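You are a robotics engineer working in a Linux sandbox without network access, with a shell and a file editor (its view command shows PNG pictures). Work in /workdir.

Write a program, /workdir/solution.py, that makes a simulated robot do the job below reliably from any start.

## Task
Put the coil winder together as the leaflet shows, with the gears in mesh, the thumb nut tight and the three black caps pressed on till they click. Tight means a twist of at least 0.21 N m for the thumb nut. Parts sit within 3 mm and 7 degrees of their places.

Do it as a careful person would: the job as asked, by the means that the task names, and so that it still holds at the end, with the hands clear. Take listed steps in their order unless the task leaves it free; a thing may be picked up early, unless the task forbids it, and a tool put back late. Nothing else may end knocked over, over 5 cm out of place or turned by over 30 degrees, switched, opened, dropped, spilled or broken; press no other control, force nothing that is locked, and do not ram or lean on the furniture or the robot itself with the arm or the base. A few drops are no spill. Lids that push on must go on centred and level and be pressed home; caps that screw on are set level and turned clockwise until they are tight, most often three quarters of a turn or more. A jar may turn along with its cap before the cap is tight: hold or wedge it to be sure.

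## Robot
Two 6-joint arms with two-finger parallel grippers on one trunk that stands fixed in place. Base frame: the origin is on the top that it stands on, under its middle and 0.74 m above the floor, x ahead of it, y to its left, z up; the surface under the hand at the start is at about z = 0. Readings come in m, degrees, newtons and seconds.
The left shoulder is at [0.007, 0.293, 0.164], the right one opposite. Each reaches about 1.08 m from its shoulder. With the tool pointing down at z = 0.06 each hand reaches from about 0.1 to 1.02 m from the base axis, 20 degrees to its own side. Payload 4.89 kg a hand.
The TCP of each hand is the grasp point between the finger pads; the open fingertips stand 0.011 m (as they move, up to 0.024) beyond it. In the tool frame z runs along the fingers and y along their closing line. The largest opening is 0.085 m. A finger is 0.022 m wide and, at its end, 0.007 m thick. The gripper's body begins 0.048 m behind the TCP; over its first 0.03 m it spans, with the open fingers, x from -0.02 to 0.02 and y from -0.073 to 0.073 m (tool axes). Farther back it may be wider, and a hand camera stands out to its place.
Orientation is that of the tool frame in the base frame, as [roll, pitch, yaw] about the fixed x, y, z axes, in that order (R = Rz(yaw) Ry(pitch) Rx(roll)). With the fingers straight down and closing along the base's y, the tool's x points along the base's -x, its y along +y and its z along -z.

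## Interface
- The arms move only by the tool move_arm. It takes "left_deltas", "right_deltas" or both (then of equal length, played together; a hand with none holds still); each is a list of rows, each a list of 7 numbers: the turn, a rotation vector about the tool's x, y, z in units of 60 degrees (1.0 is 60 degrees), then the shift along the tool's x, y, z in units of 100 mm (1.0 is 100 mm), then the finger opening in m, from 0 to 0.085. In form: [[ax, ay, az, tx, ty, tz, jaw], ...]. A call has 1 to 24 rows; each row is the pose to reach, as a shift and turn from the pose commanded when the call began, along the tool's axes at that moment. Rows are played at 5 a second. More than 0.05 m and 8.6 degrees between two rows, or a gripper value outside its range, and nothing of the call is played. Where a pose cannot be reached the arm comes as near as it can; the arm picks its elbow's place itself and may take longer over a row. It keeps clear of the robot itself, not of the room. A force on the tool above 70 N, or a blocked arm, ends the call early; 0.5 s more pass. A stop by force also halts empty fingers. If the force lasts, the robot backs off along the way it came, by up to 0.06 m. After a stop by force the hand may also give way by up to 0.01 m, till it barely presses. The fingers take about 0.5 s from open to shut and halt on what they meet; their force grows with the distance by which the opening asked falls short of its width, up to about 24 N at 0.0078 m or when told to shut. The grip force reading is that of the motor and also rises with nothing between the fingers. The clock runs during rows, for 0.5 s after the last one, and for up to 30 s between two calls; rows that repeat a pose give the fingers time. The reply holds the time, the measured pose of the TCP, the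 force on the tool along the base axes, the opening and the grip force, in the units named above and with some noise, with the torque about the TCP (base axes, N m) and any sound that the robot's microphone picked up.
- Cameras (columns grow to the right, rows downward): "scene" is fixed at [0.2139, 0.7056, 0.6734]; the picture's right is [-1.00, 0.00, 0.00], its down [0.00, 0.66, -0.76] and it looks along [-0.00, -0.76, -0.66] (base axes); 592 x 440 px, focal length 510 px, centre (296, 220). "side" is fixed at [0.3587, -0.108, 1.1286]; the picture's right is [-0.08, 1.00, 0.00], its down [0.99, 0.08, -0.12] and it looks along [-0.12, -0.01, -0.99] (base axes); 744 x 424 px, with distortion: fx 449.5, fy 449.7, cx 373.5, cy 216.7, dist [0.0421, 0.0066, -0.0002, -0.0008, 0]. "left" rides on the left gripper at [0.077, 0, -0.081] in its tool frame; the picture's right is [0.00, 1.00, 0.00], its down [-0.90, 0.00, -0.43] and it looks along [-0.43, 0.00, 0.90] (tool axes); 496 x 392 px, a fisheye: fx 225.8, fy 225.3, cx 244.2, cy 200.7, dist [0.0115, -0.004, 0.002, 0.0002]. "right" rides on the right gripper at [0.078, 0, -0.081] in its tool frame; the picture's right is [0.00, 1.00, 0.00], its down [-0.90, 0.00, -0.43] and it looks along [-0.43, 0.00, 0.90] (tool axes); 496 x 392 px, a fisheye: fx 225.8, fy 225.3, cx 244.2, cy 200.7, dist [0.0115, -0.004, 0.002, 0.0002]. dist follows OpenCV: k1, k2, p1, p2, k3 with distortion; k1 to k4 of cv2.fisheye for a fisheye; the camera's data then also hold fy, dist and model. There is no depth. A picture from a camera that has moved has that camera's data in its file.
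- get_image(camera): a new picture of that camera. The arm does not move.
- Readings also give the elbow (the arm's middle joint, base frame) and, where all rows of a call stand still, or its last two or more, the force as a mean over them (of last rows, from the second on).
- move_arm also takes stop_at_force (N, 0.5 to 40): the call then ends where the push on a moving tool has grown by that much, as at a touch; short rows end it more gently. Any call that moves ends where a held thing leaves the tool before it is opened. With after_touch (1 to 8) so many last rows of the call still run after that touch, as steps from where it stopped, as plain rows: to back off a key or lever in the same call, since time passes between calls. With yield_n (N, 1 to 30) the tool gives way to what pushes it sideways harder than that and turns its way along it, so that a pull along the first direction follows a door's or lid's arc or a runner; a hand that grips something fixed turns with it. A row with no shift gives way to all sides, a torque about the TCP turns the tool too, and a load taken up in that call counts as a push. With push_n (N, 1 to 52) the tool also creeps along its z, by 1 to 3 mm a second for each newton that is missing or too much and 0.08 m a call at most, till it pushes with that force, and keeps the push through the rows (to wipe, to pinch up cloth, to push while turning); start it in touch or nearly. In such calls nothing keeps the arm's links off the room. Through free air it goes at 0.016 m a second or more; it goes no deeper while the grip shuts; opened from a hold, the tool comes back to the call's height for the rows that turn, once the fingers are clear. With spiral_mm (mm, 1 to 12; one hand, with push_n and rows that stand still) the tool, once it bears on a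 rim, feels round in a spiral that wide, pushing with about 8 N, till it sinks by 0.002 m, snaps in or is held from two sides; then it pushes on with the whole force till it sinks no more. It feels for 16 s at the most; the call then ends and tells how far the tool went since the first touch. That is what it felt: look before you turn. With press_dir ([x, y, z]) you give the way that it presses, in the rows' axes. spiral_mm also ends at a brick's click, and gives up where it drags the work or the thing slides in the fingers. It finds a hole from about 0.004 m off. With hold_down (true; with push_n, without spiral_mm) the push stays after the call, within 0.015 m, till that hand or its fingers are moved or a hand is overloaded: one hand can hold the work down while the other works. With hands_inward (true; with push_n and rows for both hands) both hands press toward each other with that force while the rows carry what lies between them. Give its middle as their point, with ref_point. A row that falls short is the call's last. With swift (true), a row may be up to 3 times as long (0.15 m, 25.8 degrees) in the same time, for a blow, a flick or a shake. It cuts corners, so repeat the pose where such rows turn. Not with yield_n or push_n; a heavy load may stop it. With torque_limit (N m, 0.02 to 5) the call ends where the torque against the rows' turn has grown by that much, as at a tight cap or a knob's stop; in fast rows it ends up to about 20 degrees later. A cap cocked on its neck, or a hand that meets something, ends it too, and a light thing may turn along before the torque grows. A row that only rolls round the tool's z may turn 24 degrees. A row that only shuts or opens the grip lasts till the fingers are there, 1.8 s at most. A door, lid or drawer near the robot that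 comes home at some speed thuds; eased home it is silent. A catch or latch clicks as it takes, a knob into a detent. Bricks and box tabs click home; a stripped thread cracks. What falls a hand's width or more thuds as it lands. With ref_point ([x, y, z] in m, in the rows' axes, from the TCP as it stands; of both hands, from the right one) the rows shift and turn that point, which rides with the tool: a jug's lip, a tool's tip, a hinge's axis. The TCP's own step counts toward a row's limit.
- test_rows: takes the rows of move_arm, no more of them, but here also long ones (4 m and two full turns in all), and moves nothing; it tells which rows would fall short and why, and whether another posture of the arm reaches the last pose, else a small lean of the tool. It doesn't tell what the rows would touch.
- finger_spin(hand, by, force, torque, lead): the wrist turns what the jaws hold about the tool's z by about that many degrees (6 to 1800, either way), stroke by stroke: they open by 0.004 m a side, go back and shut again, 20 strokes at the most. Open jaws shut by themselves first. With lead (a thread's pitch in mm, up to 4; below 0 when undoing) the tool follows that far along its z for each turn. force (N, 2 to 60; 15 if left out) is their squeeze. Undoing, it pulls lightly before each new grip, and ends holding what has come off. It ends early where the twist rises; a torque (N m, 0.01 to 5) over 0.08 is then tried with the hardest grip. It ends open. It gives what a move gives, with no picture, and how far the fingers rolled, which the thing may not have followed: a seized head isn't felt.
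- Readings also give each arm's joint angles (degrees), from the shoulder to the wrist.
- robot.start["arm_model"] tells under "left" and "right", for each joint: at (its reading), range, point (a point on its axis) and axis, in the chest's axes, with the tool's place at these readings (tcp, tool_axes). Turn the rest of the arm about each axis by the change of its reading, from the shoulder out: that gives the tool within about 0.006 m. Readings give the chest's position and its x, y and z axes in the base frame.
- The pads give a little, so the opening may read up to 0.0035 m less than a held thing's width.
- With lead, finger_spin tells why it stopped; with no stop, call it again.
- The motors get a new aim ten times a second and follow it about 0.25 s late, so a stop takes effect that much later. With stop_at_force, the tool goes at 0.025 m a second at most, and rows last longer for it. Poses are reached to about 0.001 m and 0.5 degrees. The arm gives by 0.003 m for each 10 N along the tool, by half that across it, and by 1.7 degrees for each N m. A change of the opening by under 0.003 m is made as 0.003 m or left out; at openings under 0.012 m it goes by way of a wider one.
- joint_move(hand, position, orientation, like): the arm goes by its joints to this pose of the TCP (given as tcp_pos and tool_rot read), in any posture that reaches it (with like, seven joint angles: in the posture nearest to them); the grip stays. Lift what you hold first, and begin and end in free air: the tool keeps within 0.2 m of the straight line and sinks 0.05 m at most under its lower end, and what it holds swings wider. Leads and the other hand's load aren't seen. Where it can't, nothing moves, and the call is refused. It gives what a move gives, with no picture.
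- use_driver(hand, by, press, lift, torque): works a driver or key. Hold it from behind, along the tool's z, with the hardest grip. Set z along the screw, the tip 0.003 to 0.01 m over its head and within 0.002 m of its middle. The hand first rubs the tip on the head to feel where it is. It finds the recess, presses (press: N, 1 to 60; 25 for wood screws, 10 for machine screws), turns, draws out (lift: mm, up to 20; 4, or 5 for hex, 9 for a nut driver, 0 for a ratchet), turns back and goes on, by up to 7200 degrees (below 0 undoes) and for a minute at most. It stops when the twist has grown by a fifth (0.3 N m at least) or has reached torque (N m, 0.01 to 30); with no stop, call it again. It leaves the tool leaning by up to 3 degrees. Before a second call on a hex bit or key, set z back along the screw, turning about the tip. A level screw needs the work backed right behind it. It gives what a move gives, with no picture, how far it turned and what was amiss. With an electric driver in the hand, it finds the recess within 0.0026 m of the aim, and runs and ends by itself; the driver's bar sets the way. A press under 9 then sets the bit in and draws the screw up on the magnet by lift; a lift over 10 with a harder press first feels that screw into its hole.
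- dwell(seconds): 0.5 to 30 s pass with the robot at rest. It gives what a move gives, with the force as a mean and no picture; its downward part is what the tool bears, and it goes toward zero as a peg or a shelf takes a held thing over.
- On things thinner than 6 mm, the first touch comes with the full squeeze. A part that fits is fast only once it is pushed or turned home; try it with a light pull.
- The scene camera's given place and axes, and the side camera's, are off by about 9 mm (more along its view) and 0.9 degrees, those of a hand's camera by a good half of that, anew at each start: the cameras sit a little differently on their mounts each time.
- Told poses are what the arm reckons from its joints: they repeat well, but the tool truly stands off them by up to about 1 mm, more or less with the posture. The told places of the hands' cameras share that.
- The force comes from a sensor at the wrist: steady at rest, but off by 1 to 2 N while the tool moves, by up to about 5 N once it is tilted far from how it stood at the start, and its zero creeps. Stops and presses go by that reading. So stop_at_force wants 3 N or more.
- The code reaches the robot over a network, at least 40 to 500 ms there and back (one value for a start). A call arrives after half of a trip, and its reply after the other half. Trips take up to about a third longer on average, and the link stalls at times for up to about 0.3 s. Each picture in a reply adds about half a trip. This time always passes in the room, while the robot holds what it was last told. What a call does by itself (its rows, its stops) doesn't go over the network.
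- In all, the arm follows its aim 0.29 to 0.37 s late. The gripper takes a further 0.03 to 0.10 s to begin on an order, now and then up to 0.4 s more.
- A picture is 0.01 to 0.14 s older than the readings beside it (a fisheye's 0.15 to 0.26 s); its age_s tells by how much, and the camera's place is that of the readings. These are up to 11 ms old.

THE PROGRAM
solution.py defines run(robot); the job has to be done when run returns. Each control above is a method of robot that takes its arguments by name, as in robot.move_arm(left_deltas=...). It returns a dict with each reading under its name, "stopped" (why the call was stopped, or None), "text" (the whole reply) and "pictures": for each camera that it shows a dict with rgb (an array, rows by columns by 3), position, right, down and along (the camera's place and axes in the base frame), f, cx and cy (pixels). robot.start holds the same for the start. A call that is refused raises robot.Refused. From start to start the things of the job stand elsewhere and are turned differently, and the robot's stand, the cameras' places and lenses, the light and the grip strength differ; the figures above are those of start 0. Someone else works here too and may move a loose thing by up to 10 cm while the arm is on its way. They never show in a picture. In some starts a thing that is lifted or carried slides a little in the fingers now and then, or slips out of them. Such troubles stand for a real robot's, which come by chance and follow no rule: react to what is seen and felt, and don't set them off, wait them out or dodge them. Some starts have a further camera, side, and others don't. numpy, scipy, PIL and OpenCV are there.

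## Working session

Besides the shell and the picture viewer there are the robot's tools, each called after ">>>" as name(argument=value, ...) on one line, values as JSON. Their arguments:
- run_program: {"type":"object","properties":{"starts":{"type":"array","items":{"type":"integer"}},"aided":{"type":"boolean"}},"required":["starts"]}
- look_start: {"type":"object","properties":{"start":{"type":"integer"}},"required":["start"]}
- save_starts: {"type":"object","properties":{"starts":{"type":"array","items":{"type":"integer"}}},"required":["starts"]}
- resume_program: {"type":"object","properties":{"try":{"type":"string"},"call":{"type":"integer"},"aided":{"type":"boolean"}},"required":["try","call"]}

Start 0 reads:
time_s: 0.0
left_tcp_pos: [0.5571, 0.0656, 0.2999]
left_tool_rot: [180.0, -0.1, 179.9]
left_contact_force: [0.0, 0.0, 0.0]
left_ft_torque: [0.0, 0.0, 0.0]
left_gripper_width: 0.0853
left_gripper_force: 0.1
left_joint angles: [22.8, 14.3, 0.0, 80.7, 94.9, 90.0, 22.7]
left_elbow: [0.1539, 0.373, 0.5759]
right_tcp_pos: [0.5901, -0.4496, 0.3022]
right_tool_rot: [-180.0, 0.0, -180.0]
right_contact_force: [0.0, 0.0, 0.0]
right_ft_torque: [0.0, 0.0, 0.0]
right_gripper_width: 0.0853
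right_gripper_force: 0.0
right_joint angles: [-17.8, 3.3, 0.0, 93.2, 96.5, 90.0, -17.8]
right_elbow: [0.085, -0.4208, 0.5882]
chest position: [0.0001, 0.0003, 0.1642]
chest axes: [[1.0, -0.0002, 0.0], [0.0002, 1.0, 0.0], [0.0, 0.0, 1.0]]
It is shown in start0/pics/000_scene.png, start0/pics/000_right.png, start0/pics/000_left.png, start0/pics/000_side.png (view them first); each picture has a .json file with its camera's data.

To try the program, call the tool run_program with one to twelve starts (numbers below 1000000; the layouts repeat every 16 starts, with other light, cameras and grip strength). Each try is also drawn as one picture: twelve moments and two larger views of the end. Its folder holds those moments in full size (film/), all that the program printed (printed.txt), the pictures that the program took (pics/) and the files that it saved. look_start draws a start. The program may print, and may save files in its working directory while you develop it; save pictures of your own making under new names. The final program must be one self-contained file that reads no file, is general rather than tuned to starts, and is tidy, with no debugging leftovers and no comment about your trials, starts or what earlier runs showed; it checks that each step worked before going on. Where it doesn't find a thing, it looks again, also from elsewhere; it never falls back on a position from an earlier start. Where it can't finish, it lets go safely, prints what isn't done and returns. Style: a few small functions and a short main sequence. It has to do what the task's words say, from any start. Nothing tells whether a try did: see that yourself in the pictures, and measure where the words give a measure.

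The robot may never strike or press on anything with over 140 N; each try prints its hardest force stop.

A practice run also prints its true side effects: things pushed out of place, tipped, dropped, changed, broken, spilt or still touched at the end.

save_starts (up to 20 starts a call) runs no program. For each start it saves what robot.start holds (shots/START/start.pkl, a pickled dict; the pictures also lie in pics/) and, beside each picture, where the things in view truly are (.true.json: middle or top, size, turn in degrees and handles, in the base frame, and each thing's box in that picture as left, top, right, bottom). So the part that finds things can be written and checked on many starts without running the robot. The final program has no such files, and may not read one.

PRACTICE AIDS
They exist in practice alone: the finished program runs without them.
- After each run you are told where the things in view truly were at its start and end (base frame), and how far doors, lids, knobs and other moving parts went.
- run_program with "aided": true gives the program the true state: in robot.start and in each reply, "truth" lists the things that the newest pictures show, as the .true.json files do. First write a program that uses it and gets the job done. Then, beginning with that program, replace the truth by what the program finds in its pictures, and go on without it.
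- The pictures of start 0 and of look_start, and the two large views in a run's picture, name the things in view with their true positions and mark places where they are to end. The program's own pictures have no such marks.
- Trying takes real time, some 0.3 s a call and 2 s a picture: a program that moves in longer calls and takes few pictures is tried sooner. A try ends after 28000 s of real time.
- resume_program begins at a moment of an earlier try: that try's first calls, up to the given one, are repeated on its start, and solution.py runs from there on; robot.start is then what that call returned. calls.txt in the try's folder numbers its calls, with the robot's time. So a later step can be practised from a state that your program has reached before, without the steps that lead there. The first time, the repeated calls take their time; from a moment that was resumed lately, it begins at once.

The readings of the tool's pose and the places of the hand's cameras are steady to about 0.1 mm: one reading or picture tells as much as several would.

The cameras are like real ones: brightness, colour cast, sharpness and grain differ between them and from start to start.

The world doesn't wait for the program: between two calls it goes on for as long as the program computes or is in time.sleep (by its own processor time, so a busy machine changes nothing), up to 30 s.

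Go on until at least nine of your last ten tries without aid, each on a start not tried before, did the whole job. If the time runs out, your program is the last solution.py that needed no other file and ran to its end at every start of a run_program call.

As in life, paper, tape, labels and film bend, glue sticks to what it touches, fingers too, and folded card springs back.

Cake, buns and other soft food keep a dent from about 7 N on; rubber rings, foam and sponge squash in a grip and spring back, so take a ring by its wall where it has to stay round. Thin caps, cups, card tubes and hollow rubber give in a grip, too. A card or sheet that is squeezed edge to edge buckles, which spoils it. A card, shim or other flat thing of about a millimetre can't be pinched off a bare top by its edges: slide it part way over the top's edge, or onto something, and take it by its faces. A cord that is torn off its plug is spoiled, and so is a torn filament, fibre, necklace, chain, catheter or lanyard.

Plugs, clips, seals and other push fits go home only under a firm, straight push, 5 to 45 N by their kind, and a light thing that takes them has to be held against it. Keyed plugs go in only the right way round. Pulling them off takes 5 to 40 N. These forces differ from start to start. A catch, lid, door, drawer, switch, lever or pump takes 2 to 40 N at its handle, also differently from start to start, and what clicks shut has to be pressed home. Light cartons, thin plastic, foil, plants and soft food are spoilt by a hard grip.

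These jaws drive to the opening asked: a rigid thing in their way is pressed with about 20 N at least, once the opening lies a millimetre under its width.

```bash
cd /workdir && ls -laR . | head -50 && for f in start0/pics/*.json; do echo $f; cat $f; echo; done; nproc; free -g; python3 -c "import cv2, scipy, numpy; print(cv2.__version__, scipy.__version__, numpy.__version__)"; pip list 2>/dev/null
```

```text
.:
total 16
drwxr-xr-x  4 agent agent 4096 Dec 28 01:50 .
drwxr-xr-x 22 root  root  4096 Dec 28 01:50 ..
drwxr-xr-x  2 agent agent 4096 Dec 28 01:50 pics
drwxr-xr-x  3 agent agent 4096 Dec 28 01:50 start0

./pics:
total 8
drwxr-xr-x 2 agent agent 4096 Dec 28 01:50 .
drwxr-xr-x 4 agent agent 4096 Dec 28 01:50 ..

./start0:
total 12
drwxr-xr-x 3 agent agent 4096 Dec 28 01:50 .
drwxr-xr-x 4 agent agent 4096 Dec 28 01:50 ..
drwxr-xr-x 2 agent agent 4096 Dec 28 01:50 pics

./start0/pics:
total 1352
drwxr-xr-x 2 agent agent   4096 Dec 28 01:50 .
drwxr-xr-x 3 agent agent   4096 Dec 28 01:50 ..
-rw-r--r-- 1 agent agent    266 Jan  1  1970 000_left.json
-rw-r--r-- 1 agent agent 272518 Jan  1  1970 000_left.png
-rw-r--r-- 1 agent agent    270 Jan  1  1970 000_right.json
-rw-r--r-- 1 agent agent 262161 Jan  1  1970 000_right.png
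-rw-r--r-- 1 agent agent    195 Jan  1  1970 000_scene.json
-rw-r--r-- 1 agent agent 372832 Jan  1  1970 000_scene.png
-rw-r--r-- 1 agent agent    277 Jan  1  1970 000_side.json
-rw-r--r-- 1 agent agent 438760 Jan  1  1970 000_side.png
start0/pics/000_left.json
{"position": [0.4809, 0.0663, 0.3816], "right": [-0.0002, 1.0, 0.0004], "down": [0.9027, 0.0, 0.4303], "along": [0.4303, 0.0004, -0.9027], "f": 225.8, "cx": 244.2, "cy": 200.7, "fy": 225.3, "dist": [0.0115, -0.004, 0.002, 0.0002], "model": "fisheye", "age_s": 0.186}
start0/pics/000_right.json
{"position": [0.5124, -0.4492, 0.3824], "right": [-0.0003, 1.0, 0.001], "down": [0.9021, -0.0002, 0.4315], "along": [0.4315, 0.0011, -0.9021], "f": 225.8, "cx": 244.2, "cy": 200.7, "fy": 225.3, "dist": [0.0115, -0.004, 0.002, 0.0002], "model": "fisheye", "age_s": 0.181}
start0/pics/000_scene.json
{"position": [0.2139, 0.7056, 0.6734], "right": [-1.0, 0.0006, 0.0], "down": [0.0004, 0.6554, -0.7553], "along": [-0.0005, -0.7553, -0.6554], "f": 510.3, "cx": 296.0, "cy": 220.0, "age_s": 0.052}
start0/pics/000_side.json
{"position": [0.3587, -0.108, 1.1286], "right": [-0.0812, 0.9967, 0.0], "down": [0.9895, 0.0806, -0.1202], "along": [-0.1198, -0.0098, -0.9927], "f": 449.5, "cx": 373.5, "cy": 216.7, "fy": 449.7, "dist": [0.0421, 0.0066, -0.0002, -0.0008, 0], "model": "radial", "age_s": 0.033}
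2
               total        used        free      shared  buff/cache   available
Mem:               3           0           3           0           0           3
Swap:              0           0           0
4.12.0 1.16.1 2.3.5
```

View /workdir/start0/pics/000_scene.png

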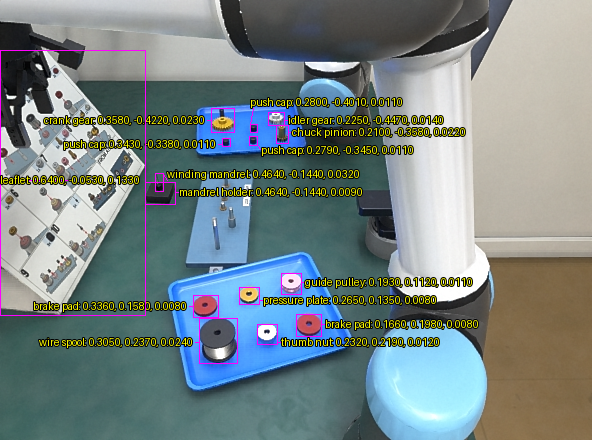

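View /workdir/start0/pics/000_right.png

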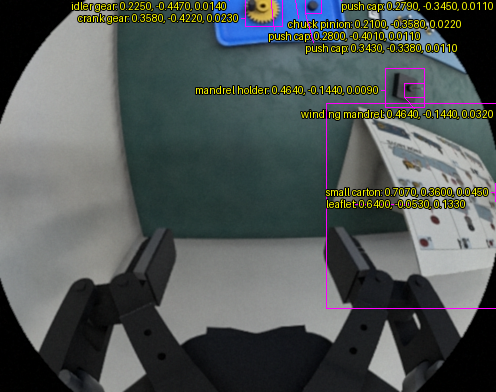

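View /workdir/start0/pics/000_left.png

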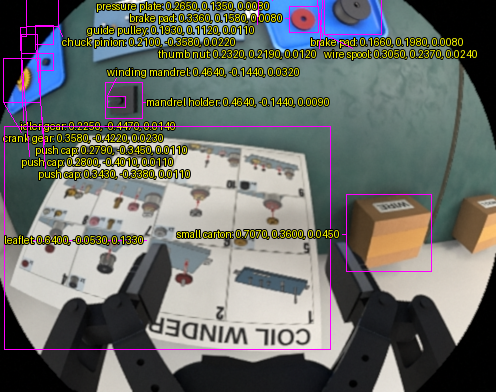

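View /workdir/start0/pics/000_side.png

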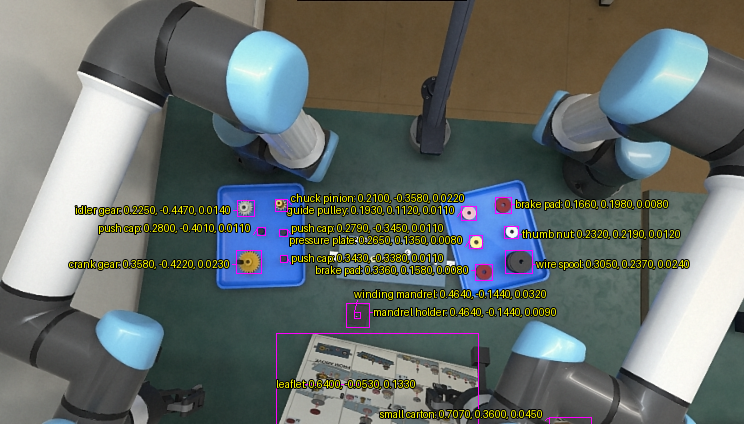

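>>> save_starts(starts=[0,1,2,3,4,5,6,7,8,9,10,11,12,13,14,15])

```text
shots/0: start.pkl, pics/000_scene.true.json, pics/000_right.true.json, pics/000_left.true.json, pics/000_side.true.json
shots/1: start.pkl, pics/000_scene.true.json, pics/000_right.true.json, pics/000_left.true.json, pics/000_side.true.json
shots/2: start.pkl, pics/000_scene.true.json, pics/000_right.true.json, pics/000_left.true.json, pics/000_side.true.json
shots/3: start.pkl, pics/000_scene.true.json, pics/000_right.true.json, pics/000_left.true.json, pics/000_side.true.json
shots/4: start.pkl, pics/000_scene.true.json, pics/000_right.true.json, pics/000_left.true.json, pics/000_side.true.json
shots/5: start.pkl, pics/000_scene.true.json, pics/000_right.true.json, pics/000_left.true.json, pics/000_side.true.json
shots/6: start.pkl, pics/000_scene.true.json, pics/000_right.true.json, pics/000_left.true.json, pics/000_side.true.json
shots/7: start.pkl, pics/000_scene.true.json, pics/000_right.true.json, pics/000_left.true.json, pics/000_side.true.json
shots/8: start.pkl, pics/000_scene.true.json, pics/000_right.true.json, pics/000_left.true.json, pics/000_side.true.json
shots/9: start.pkl, pics/000_scene.true.json, pics/000_right.true.json, pics/000_left.true.json, pics/000_side.true.json
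shots/10: start.pkl, pics/000_scene.true.json, pics/000_right.true.json, pics/000_left.true.json, pics/000_side.true.json
shots/11: start.pkl, pics/000_scene.true.json, pics/000_right.true.json, pics/000_left.true.json, pics/000_side.true.json
shots/12: start.pkl, pics/000_scene.true.json, pics/000_right.true.json, pics/000_left.true.json, pics/000_side.true.json
shots/13: start.pkl, pics/000_scene.true.json, pics/000_right.true.json, pics/000_left.true.json, pics/000_side.true.json
shots/14: start.pkl, pics/000_scene.true.json, pics/000_right.true.json, pics/000_left.true.json, pics/000_side.true.json
shots/15: start.pkl, pics/000_scene.true.json, pics/000_right.true.json, pics/000_left.true.json, pics/000_side.true.json
```

```bash
cd /workdir && ls -R shots/0 && python3 -c "
import json,pickle
for c in ['scene','side']:
    d=json.load(open(f'shots/0/pics/000_{c}.true.json'))
    for t in d if isinstance(d,list) else d.items(): print(t)
    print()
s=pickle.load(open('shots/0/start.pkl','rb'))
for k,v in s.items():
    if k=='pictures':
        for c,p in v.items(): print(c,{a:(b if a!='rgb' else b.shape) for a,b in p.items()})
    else: print(k,v)
"
```

```text
shots/0:
pics
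start.pkl

shots/0/pics:
000_left.json
000_left.png
000_left.true.json
000_right.json
000_right.png
000_right.true.json
000_scene.json
000_scene.png
000_scene.true.json
000_side.json
000_side.png
000_side.true.json
('time_s', 0.0)
('things', [{'name': 'brake pad', 'centre': [0.166, 0.198, 0.008], 'size': [0.04, 0.04, 0.008], 'yaw': -72.0, 'tilt': 0, 'foot_top_z': [0.004, 0.012], 'box': [296, 314, 321, 336]}, {'name': 'brake pad', 'centre': [0.336, 0.158, 0.008], 'size': [0.04, 0.04, 0.008], 'yaw': -72.0, 'tilt': 0, 'foot_top_z': [0.004, 0.012], 'box': [193, 295, 218, 317]}, {'name': 'wire spool', 'centre': [0.305, 0.237, 0.024], 'size': [0.054, 0.054, 0.04], 'yaw': -72.0, 'tilt': 0, 'foot_top_z': [0.004, 0.044], 'box': [199, 318, 237, 363]}, {'name': 'pressure plate', 'centre': [0.265, 0.135, 0.008], 'size': [0.032, 0.032, 0.008], 'yaw': -72.0, 'tilt': 0, 'foot_top_z': [0.004, 0.012], 'box': [239, 287, 259, 304]}, {'name': 'guide pulley', 'centre': [0.193, 0.112, 0.011], 'size': [0.034, 0.034, 0.014], 'yaw': -72.0, 'tilt': 0, 'foot_top_z': [0.004, 0.018], 'box': [281, 273, 301, 294]}, {'name': 'chuck pinion', 'centre': [0.21, -0.358, 0.022], 'size': [0.028, 0.028, 0.036], 'yaw': -83.0, 'tilt': 0, 'foot_top_z': [0.004, 0.04], 'box': [276, 125, 288, 143]}, {'name': 'idler gear', 'centre': [0.225, -0.447, 0.014], 'size': [0.04, 0.04, 0.02], 'yaw': -83.0, 'tilt': 0, 'foot_top_z': [0.004, 0.024], 'box': [268, 112, 284, 125]}, {'name': 'crank gear', 'centre': [0.358, -0.422, 0.023], 'size': [0.056, 0.056, 0.038], 'yaw': -83.0, 'tilt': 0, 'foot_top_z': [0.004, 0.042], 'box': [211, 108, 234, 132]}, {'name': 'winding mandrel', 'centre': [0.464, -0.144, 0.032], 'size': [0.014, 0.014, 0.056], 'yaw': -94.0, 'tilt': 0, 'foot_top_z': [0.004, 0.06], 'box': [155, 173, 163, 191]}, {'name':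 'thumb nut', 'centre': [0.232, 0.219, 0.012], 'size': [0.03, 0.03, 0.016], 'yaw': -72.0, 'tilt': 0, 'foot_top_z': [0.004, 0.02], 'box': [257, 324, 277, 344]}, {'name': 'push cap', 'centre': [0.279, -0.345, 0.011], 'size': [0.017, 0.017, 0.014], 'yaw': -83.0, 'tilt': 0, 'foot_top_z': [0.004, 0.018], 'box': [249, 136, 257, 145]}, {'name': 'push cap', 'centre': [0.28, -0.401, 0.011], 'size': [0.017, 0.017, 0.014], 'yaw': -83.0, 'tilt': 0, 'foot_top_z': [0.004, 0.018], 'box': [250, 124, 257, 132]}, {'name': 'push cap', 'centre': [0.343, -0.338, 0.011], 'size': [0.017, 0.017, 0.014], 'yaw': -83.0, 'tilt': 0, 'foot_top_z': [0.004, 0.018], 'box': [222, 138, 230, 146]}, {'name': 'leaflet', 'centre': [0.64, -0.053, 0.133], 'size': [0.42, 0.193, 0.265], 'yaw': -97.0, 'tilt': 0, 'foot_top_z': [0.0, 0.265], 'box': [0, 50, 145, 315]}, {'name': 'mandrel holder', 'centre': [0.464, -0.144, 0.009], 'size': [0.048, 0.048, 0.018], 'yaw': -94.0, 'tilt': 0, 'foot_top_z': [0.0, 0.018], 'box': [145, 182, 175, 204]}, {'name': 'small carton', 'centre': [0.707, 0.36, 0.045], 'size': [0.14, 0.11, 0.09], 'yaw': -84.0, 'tilt': 0, 'foot_top_z': [0.0, 0.09]}])

('time_s', 0.0)
('things', [{'name': 'brake pad', 'centre': [0.166, 0.198, 0.008], 'size': [0.04, 0.04, 0.008], 'yaw': -72.0, 'tilt': 0, 'foot_top_z': [0.004, 0.012], 'box': [495, 197, 511, 213]}, {'name': 'brake pad', 'centre': [0.336, 0.158, 0.008], 'size': [0.04, 0.04, 0.008], 'yaw': -72.0, 'tilt': 0, 'foot_top_z': [0.004, 0.012], 'box': [475, 264, 492, 280]}, {'name': 'wire spool', 'centre': [0.305, 0.237, 0.024], 'size': [0.054, 0.054, 0.04], 'yaw': -72.0, 'tilt': 0, 'foot_top_z': [0.004, 0.044], 'box': [505, 250, 532, 273]}, {'name': 'pressure plate', 'centre': [0.265, 0.135, 0.008], 'size': [0.032, 0.032, 0.008], 'yaw': -72.0, 'tilt': 0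, 'foot_top_z': [0.004, 0.012], 'box': [469, 235, 482, 248]}, {'name': 'guide pulley', 'centre': [0.193, 0.112, 0.011], 'size': [0.034, 0.034, 0.014], 'yaw': -72.0, 'tilt': 0, 'foot_top_z': [0.004, 0.018], 'box': [461, 206, 476, 220]}, {'name': 'chuck pinion', 'centre': [0.21, -0.358, 0.022], 'size': [0.028, 0.028, 0.036], 'yaw': -83.0, 'tilt': 0, 'foot_top_z': [0.004, 0.04], 'box': [275, 199, 287, 211]}, {'name': 'idler gear', 'centre': [0.225, -0.447, 0.014], 'size': [0.04, 0.04, 0.02], 'yaw': -83.0, 'tilt': 0, 'foot_top_z': [0.004, 0.024], 'box': [237, 200, 254, 216]}, {'name': 'crank gear', 'centre': [0.358, -0.422, 0.023], 'size': [0.056, 0.056, 0.038], 'yaw': -83.0, 'tilt': 0, 'foot_top_z': [0.004, 0.042], 'box': [236, 250, 261, 273]}, {'name': 'winding mandrel', 'centre': [0.464, -0.144, 0.032], 'size': [0.014, 0.014, 0.056], 'yaw': -94.0, 'tilt': 0, 'foot_top_z': [0.004, 0.06], 'box': [354, 312, 360, 318]}, {'name': 'thumb nut', 'centre': [0.232, 0.219, 0.012], 'size': [0.03, 0.03, 0.016], 'yaw': -72.0, 'tilt': 0, 'foot_top_z': [0.004, 0.02], 'box': [504, 226, 518, 238]}, {'name': 'push cap', 'centre': [0.279, -0.345, 0.011], 'size': [0.017, 0.017, 0.014], 'yaw': -83.0, 'tilt': 0, 'foot_top_z': [0.004, 0.018], 'box': [279, 229, 287, 236]}, {'name': 'push cap', 'centre': [0.28, -0.401, 0.011], 'size': [0.017, 0.017, 0.014], 'yaw': -83.0, 'tilt': 0, 'foot_top_z': [0.004, 0.018], 'box': [257, 227, 265, 235]}, {'name': 'push cap', 'centre': [0.343, -0.338, 0.011], 'size': [0.017, 0.017, 0.014], 'yaw': -83.0, 'tilt': 0, 'foot_top_z': [0.004, 0.018], 'box': [280, 255, 287, 262]}, {'name': 'leaflet', 'centre': [0.64, -0.053, 0.133], 'size': [0.42, 0.193, 0.265], 'yaw': -97.0, 'tilt': 0, 'foot_top_z': [0.0, 0.265], 'box': [276, 333, 478, 433]}, {'name': 'mandrel holder',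 'centre': [0.464, -0.144, 0.009], 'size': [0.048, 0.048, 0.018], 'yaw': -94.0, 'tilt': 0, 'foot_top_z': [0.0, 0.018], 'box': [346, 303, 369, 327]}, {'name': 'small carton', 'centre': [0.707, 0.36, 0.045], 'size': [0.14, 0.11, 0.09], 'yaw': -84.0, 'tilt': 0, 'foot_top_z': [0.0, 0.09], 'box': [549, 417, 591, 435]}])

stopped None
text time_s: 0.0
left_tcp_pos: [0.5571, 0.0656, 0.2999]
left_tool_rot: [180.0, -0.1, 179.9]
left_contact_force: [0.0, 0.0, 0.0]
left_ft_torque: [0.0, 0.0, 0.0]
left_gripper_width: 0.0853
left_gripper_force: 0.1
left_joint angles: [22.8, 14.3, 0.0, 80.7, 94.9, 90.0, 22.7]
left_elbow: [0.1539, 0.373, 0.5759]
right_tcp_pos: [0.5901, -0.4496, 0.3022]
right_tool_rot: [-180.0, 0.0, -180.0]
right_contact_force: [0.0, 0.0, 0.0]
right_ft_torque: [0.0, 0.0, 0.0]
right_gripper_width: 0.0853
right_gripper_force: 0.0
right_joint angles: [-17.8, 3.3, 0.0, 93.2, 96.5, 90.0, -17.8]
right_elbow: [0.085, -0.4208, 0.5882]
chest position: [0.0001, 0.0003, 0.1642]
chest axes: [[1.0, -0.0002, 0.0], [0.0002, 1.0, 0.0], [0.0, 0.0, 1.0]]
time_s 0.0
left_tcp_pos [0.5571, 0.0656, 0.2999]
left_tool_rot [180.0, -0.1, 179.9]
left_contact_force [0.0, 0.0, 0.0]
left_ft_torque [0.0, 0.0, 0.0]
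left_gripper_width 0.0853
left_gripper_force 0.1
left_joint angles [22.8, 14.3, 0.0, 80.7, 94.9, 90.0, 22.7]
left_elbow [0.1539, 0.373, 0.5759]
right_tcp_pos [0.5901, -0.4496, 0.3022]
right_tool_rot [-180.0, 0.0, -180.0]
right_contact_force [0.0, 0.0, 0.0]
right_ft_torque [0.0, 0.0, 0.0]
right_gripper_width 0.0853
right_gripper_force 0.0
right_joint angles [-17.8, 3.3, 0.0, 93.2, 96.5, 90.0, -17.8]
right_elbow [0.085, -0.4208, 0.5882]
chest position [0.0001, 0.0003, 0.1642]
chest axes [[1.0, -0.0002, 0.0], [0.0002, 1.0, 0.0], [0.0, 0.0, 1.0]]
scene {'position': array([0.2139, 0.7056, 0.6734]), 'right': array([-1.e+00,  6.e-04,  0.e+00]), 'down': array([ 4.000e-04,  6.554e-01, -7.553e-01]), 'along': array([-5.000e-04, -7.553e-01, -6.554e-01]), 'f': 510.3, 'cx': 296.0, 'cy': 220.0, 'age_s': 0.052, 'rgb': (440, 592, 3)}
right {'position': array([ 0.5124, -0.4492,  0.3824]), 'right': array([-3.e-04,  1.e+00,  1.e-03]), 'down': array([ 9.021e-01, -2.000e-04,  4.315e-01]), 'along': array([ 0.4315,  0.0011, -0.9021]), 'f': 225.8, 'cx': 244.2, 'cy': 200.7, 'fy': 225.3, 'dist': array([ 0.0115, -0.004 ,  0.002 ,  0.0002]), 'model': 'fisheye', 'age_s': 0.181, 'rgb': (392, 496, 3)}
left {'position': array([0.4809, 0.0663, 0.3816]), 'right': array([-2.e-04,  1.e+00,  4.e-04]), 'down': array([0.9027, 0.    , 0.4303]), 'along': array([ 4.303e-01,  4.000e-04, -9.027e-01]), 'f': 225.8, 'cx': 244.2, 'cy': 200.7, 'fy': 225.3, 'dist': array([ 0.0115, -0.004 ,  0.002 ,  0.0002]), 'model': 'fisheye', 'age_s': 0.186, 'rgb': (392, 496, 3)}
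side {'position': array([ 0.3587, -0.108 ,  1.1286]), 'right': array([-0.0812,  0.9967,  0.    ]), 'down': array([ 0.9895,  0.0806, -0.1202]), 'along': array([-0.1198, -0.0098, -0.9927]), 'f': 449.5, 'cx': 373.5, 'cy': 216.7, 'fy': 449.7, 'dist': array([ 0.0421,  0.0066, -0.0002, -0.0008,  0.    ]), 'model': 'radial', 'age_s': 0.033, 'rgb': (424, 744, 3)}
arm_model {'left': {'at': [22.77, 14.3, 0.0, 80.68, 94.95, 89.95, 22.73], 'range': [[-170.0, 170.0], [-95.0, 112.0], [0.0, 0.0], [2.0, 164.0], [-66.0, 273.0], [-170.0, 170.0], [-175.0, 175.0]], 'point': [[0.06, 0.42, 0.0], [0.0066, 0.2928, 0.0], [0.0066, 0.2928, 0.0], [0.1541, 0.3729, 0.4119], [0.5141, 0.2218, 0.3779], [0.465, 0.1047, 0.3779], [0.5571, 0.0659, 0.2778]], 'axis': [[0.0, 0.0, -1.0], [0.3871, 0.922, 0.0], [0.0, 0.0, 0.0], [0.3871, 0.922, 0.0], [-0.3871, -0.922, 0.0], [0.922, -0.3871, -0.0006], [0.0009, 0.0006, 1.0]], 'slides': [False, False, False, False, False, False, False], 'tcp': [0.557, 0.0658, 0.1358], 'tool_axes': [[-1.0, 0.0007, 0.0009], [0.0007, 1.0, -0.0006], [-0.0009, -0.0006, -1.0]]}, 'right': {'at': [-17.79, 3.27, 0.0, 93.21, 96.5, 90.0, -17.76], 'range': [[-170.0, 170.0], [-95.0, 112.0], [0.0, 0.0], [2.0, 164.0], [-66.0, 273.0], [-170.0, 170.0], [-175.0, 175.0]], 'point': [[0.06, -0.42, 0.0], [0.1022, -0.2886, 0.0], [0.1022, -0.2886, 0.0], [0.0852, -0.4207, 0.4243], [0.4561, -0.5398, 0.3801], [0.4949, -0.4188, 0.3801], [0.5901, -0.4494, 0.2801]], 'axis': [[0.0, 0.0, 1.0], [0.3056, 0.9522, 0.0], [0.0, 0.0, 0.0], [0.3056, 0.9522, 0.0], [-0.3056, -0.9522, 0.0], [-0.9522, 0.3056, -0.0003], [0.0003, -0.0002, -1.0]], 'slides': [False, False, False, False, False, False, False], 'tcp': [0.5902, -0.4494, 0.1381], 'tool_axes': [[-1.0, 0.0006, -0.0003], [0.0006, 1.0, -0.0002], [0.0003, -0.0002, -1.0]]}}
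```

```bash
cd /workdir && mkdir -p v && python3 -c "
from PIL import Image
import os
for k in range(2):
    W=Image.new('RGB',(592*3,440*3))
    for i in range(8):
        im=Image.open(f'shots/{k*8+i}/pics/000_scene.png')
        W.paste(im,((i%3)*592,(i//3)*440))
    W.save(f'v/scenes{k}.png')
for i in range(16): print(i, sorted(f for f in os.listdir(f'shots/{i}/pics') if f.endswith('png')))
"
```

```text
0 ['000_left.png', '000_right.png', '000_scene.png', '000_side.png']
1 ['000_left.png', '000_right.png', '000_scene.png', '000_side.png']
2 ['000_left.png', '000_right.png', '000_scene.png', '000_side.png']
3 ['000_left.png', '000_right.png', '000_scene.png', '000_side.png']
4 ['000_left.png', '000_right.png', '000_scene.png', '000_side.png']
5 ['000_left.png', '000_right.png', '000_scene.png', '000_side.png']
6 ['000_left.png', '000_right.png', '000_scene.png', '000_side.png']
7 ['000_left.png', '000_right.png', '000_scene.png', '000_side.png']
8 ['000_left.png', '000_right.png', '000_scene.png', '000_side.png']
9 ['000_left.png', '000_right.png', '000_scene.png', '000_side.png']
10 ['000_left.png', '000_right.png', '000_scene.png', '000_side.png']
11 ['000_left.png', '000_right.png', '000_scene.png', '000_side.png']
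12 ['000_left.png', '000_right.png', '000_scene.png', '000_side.png']
13 ['000_left.png', '000_right.png', '000_scene.png', '000_side.png']
14 ['000_left.png', '000_right.png', '000_scene.png', '000_side.png']
15 ['000_left.png', '000_right.png', '000_scene.png', '000_side.png']
```

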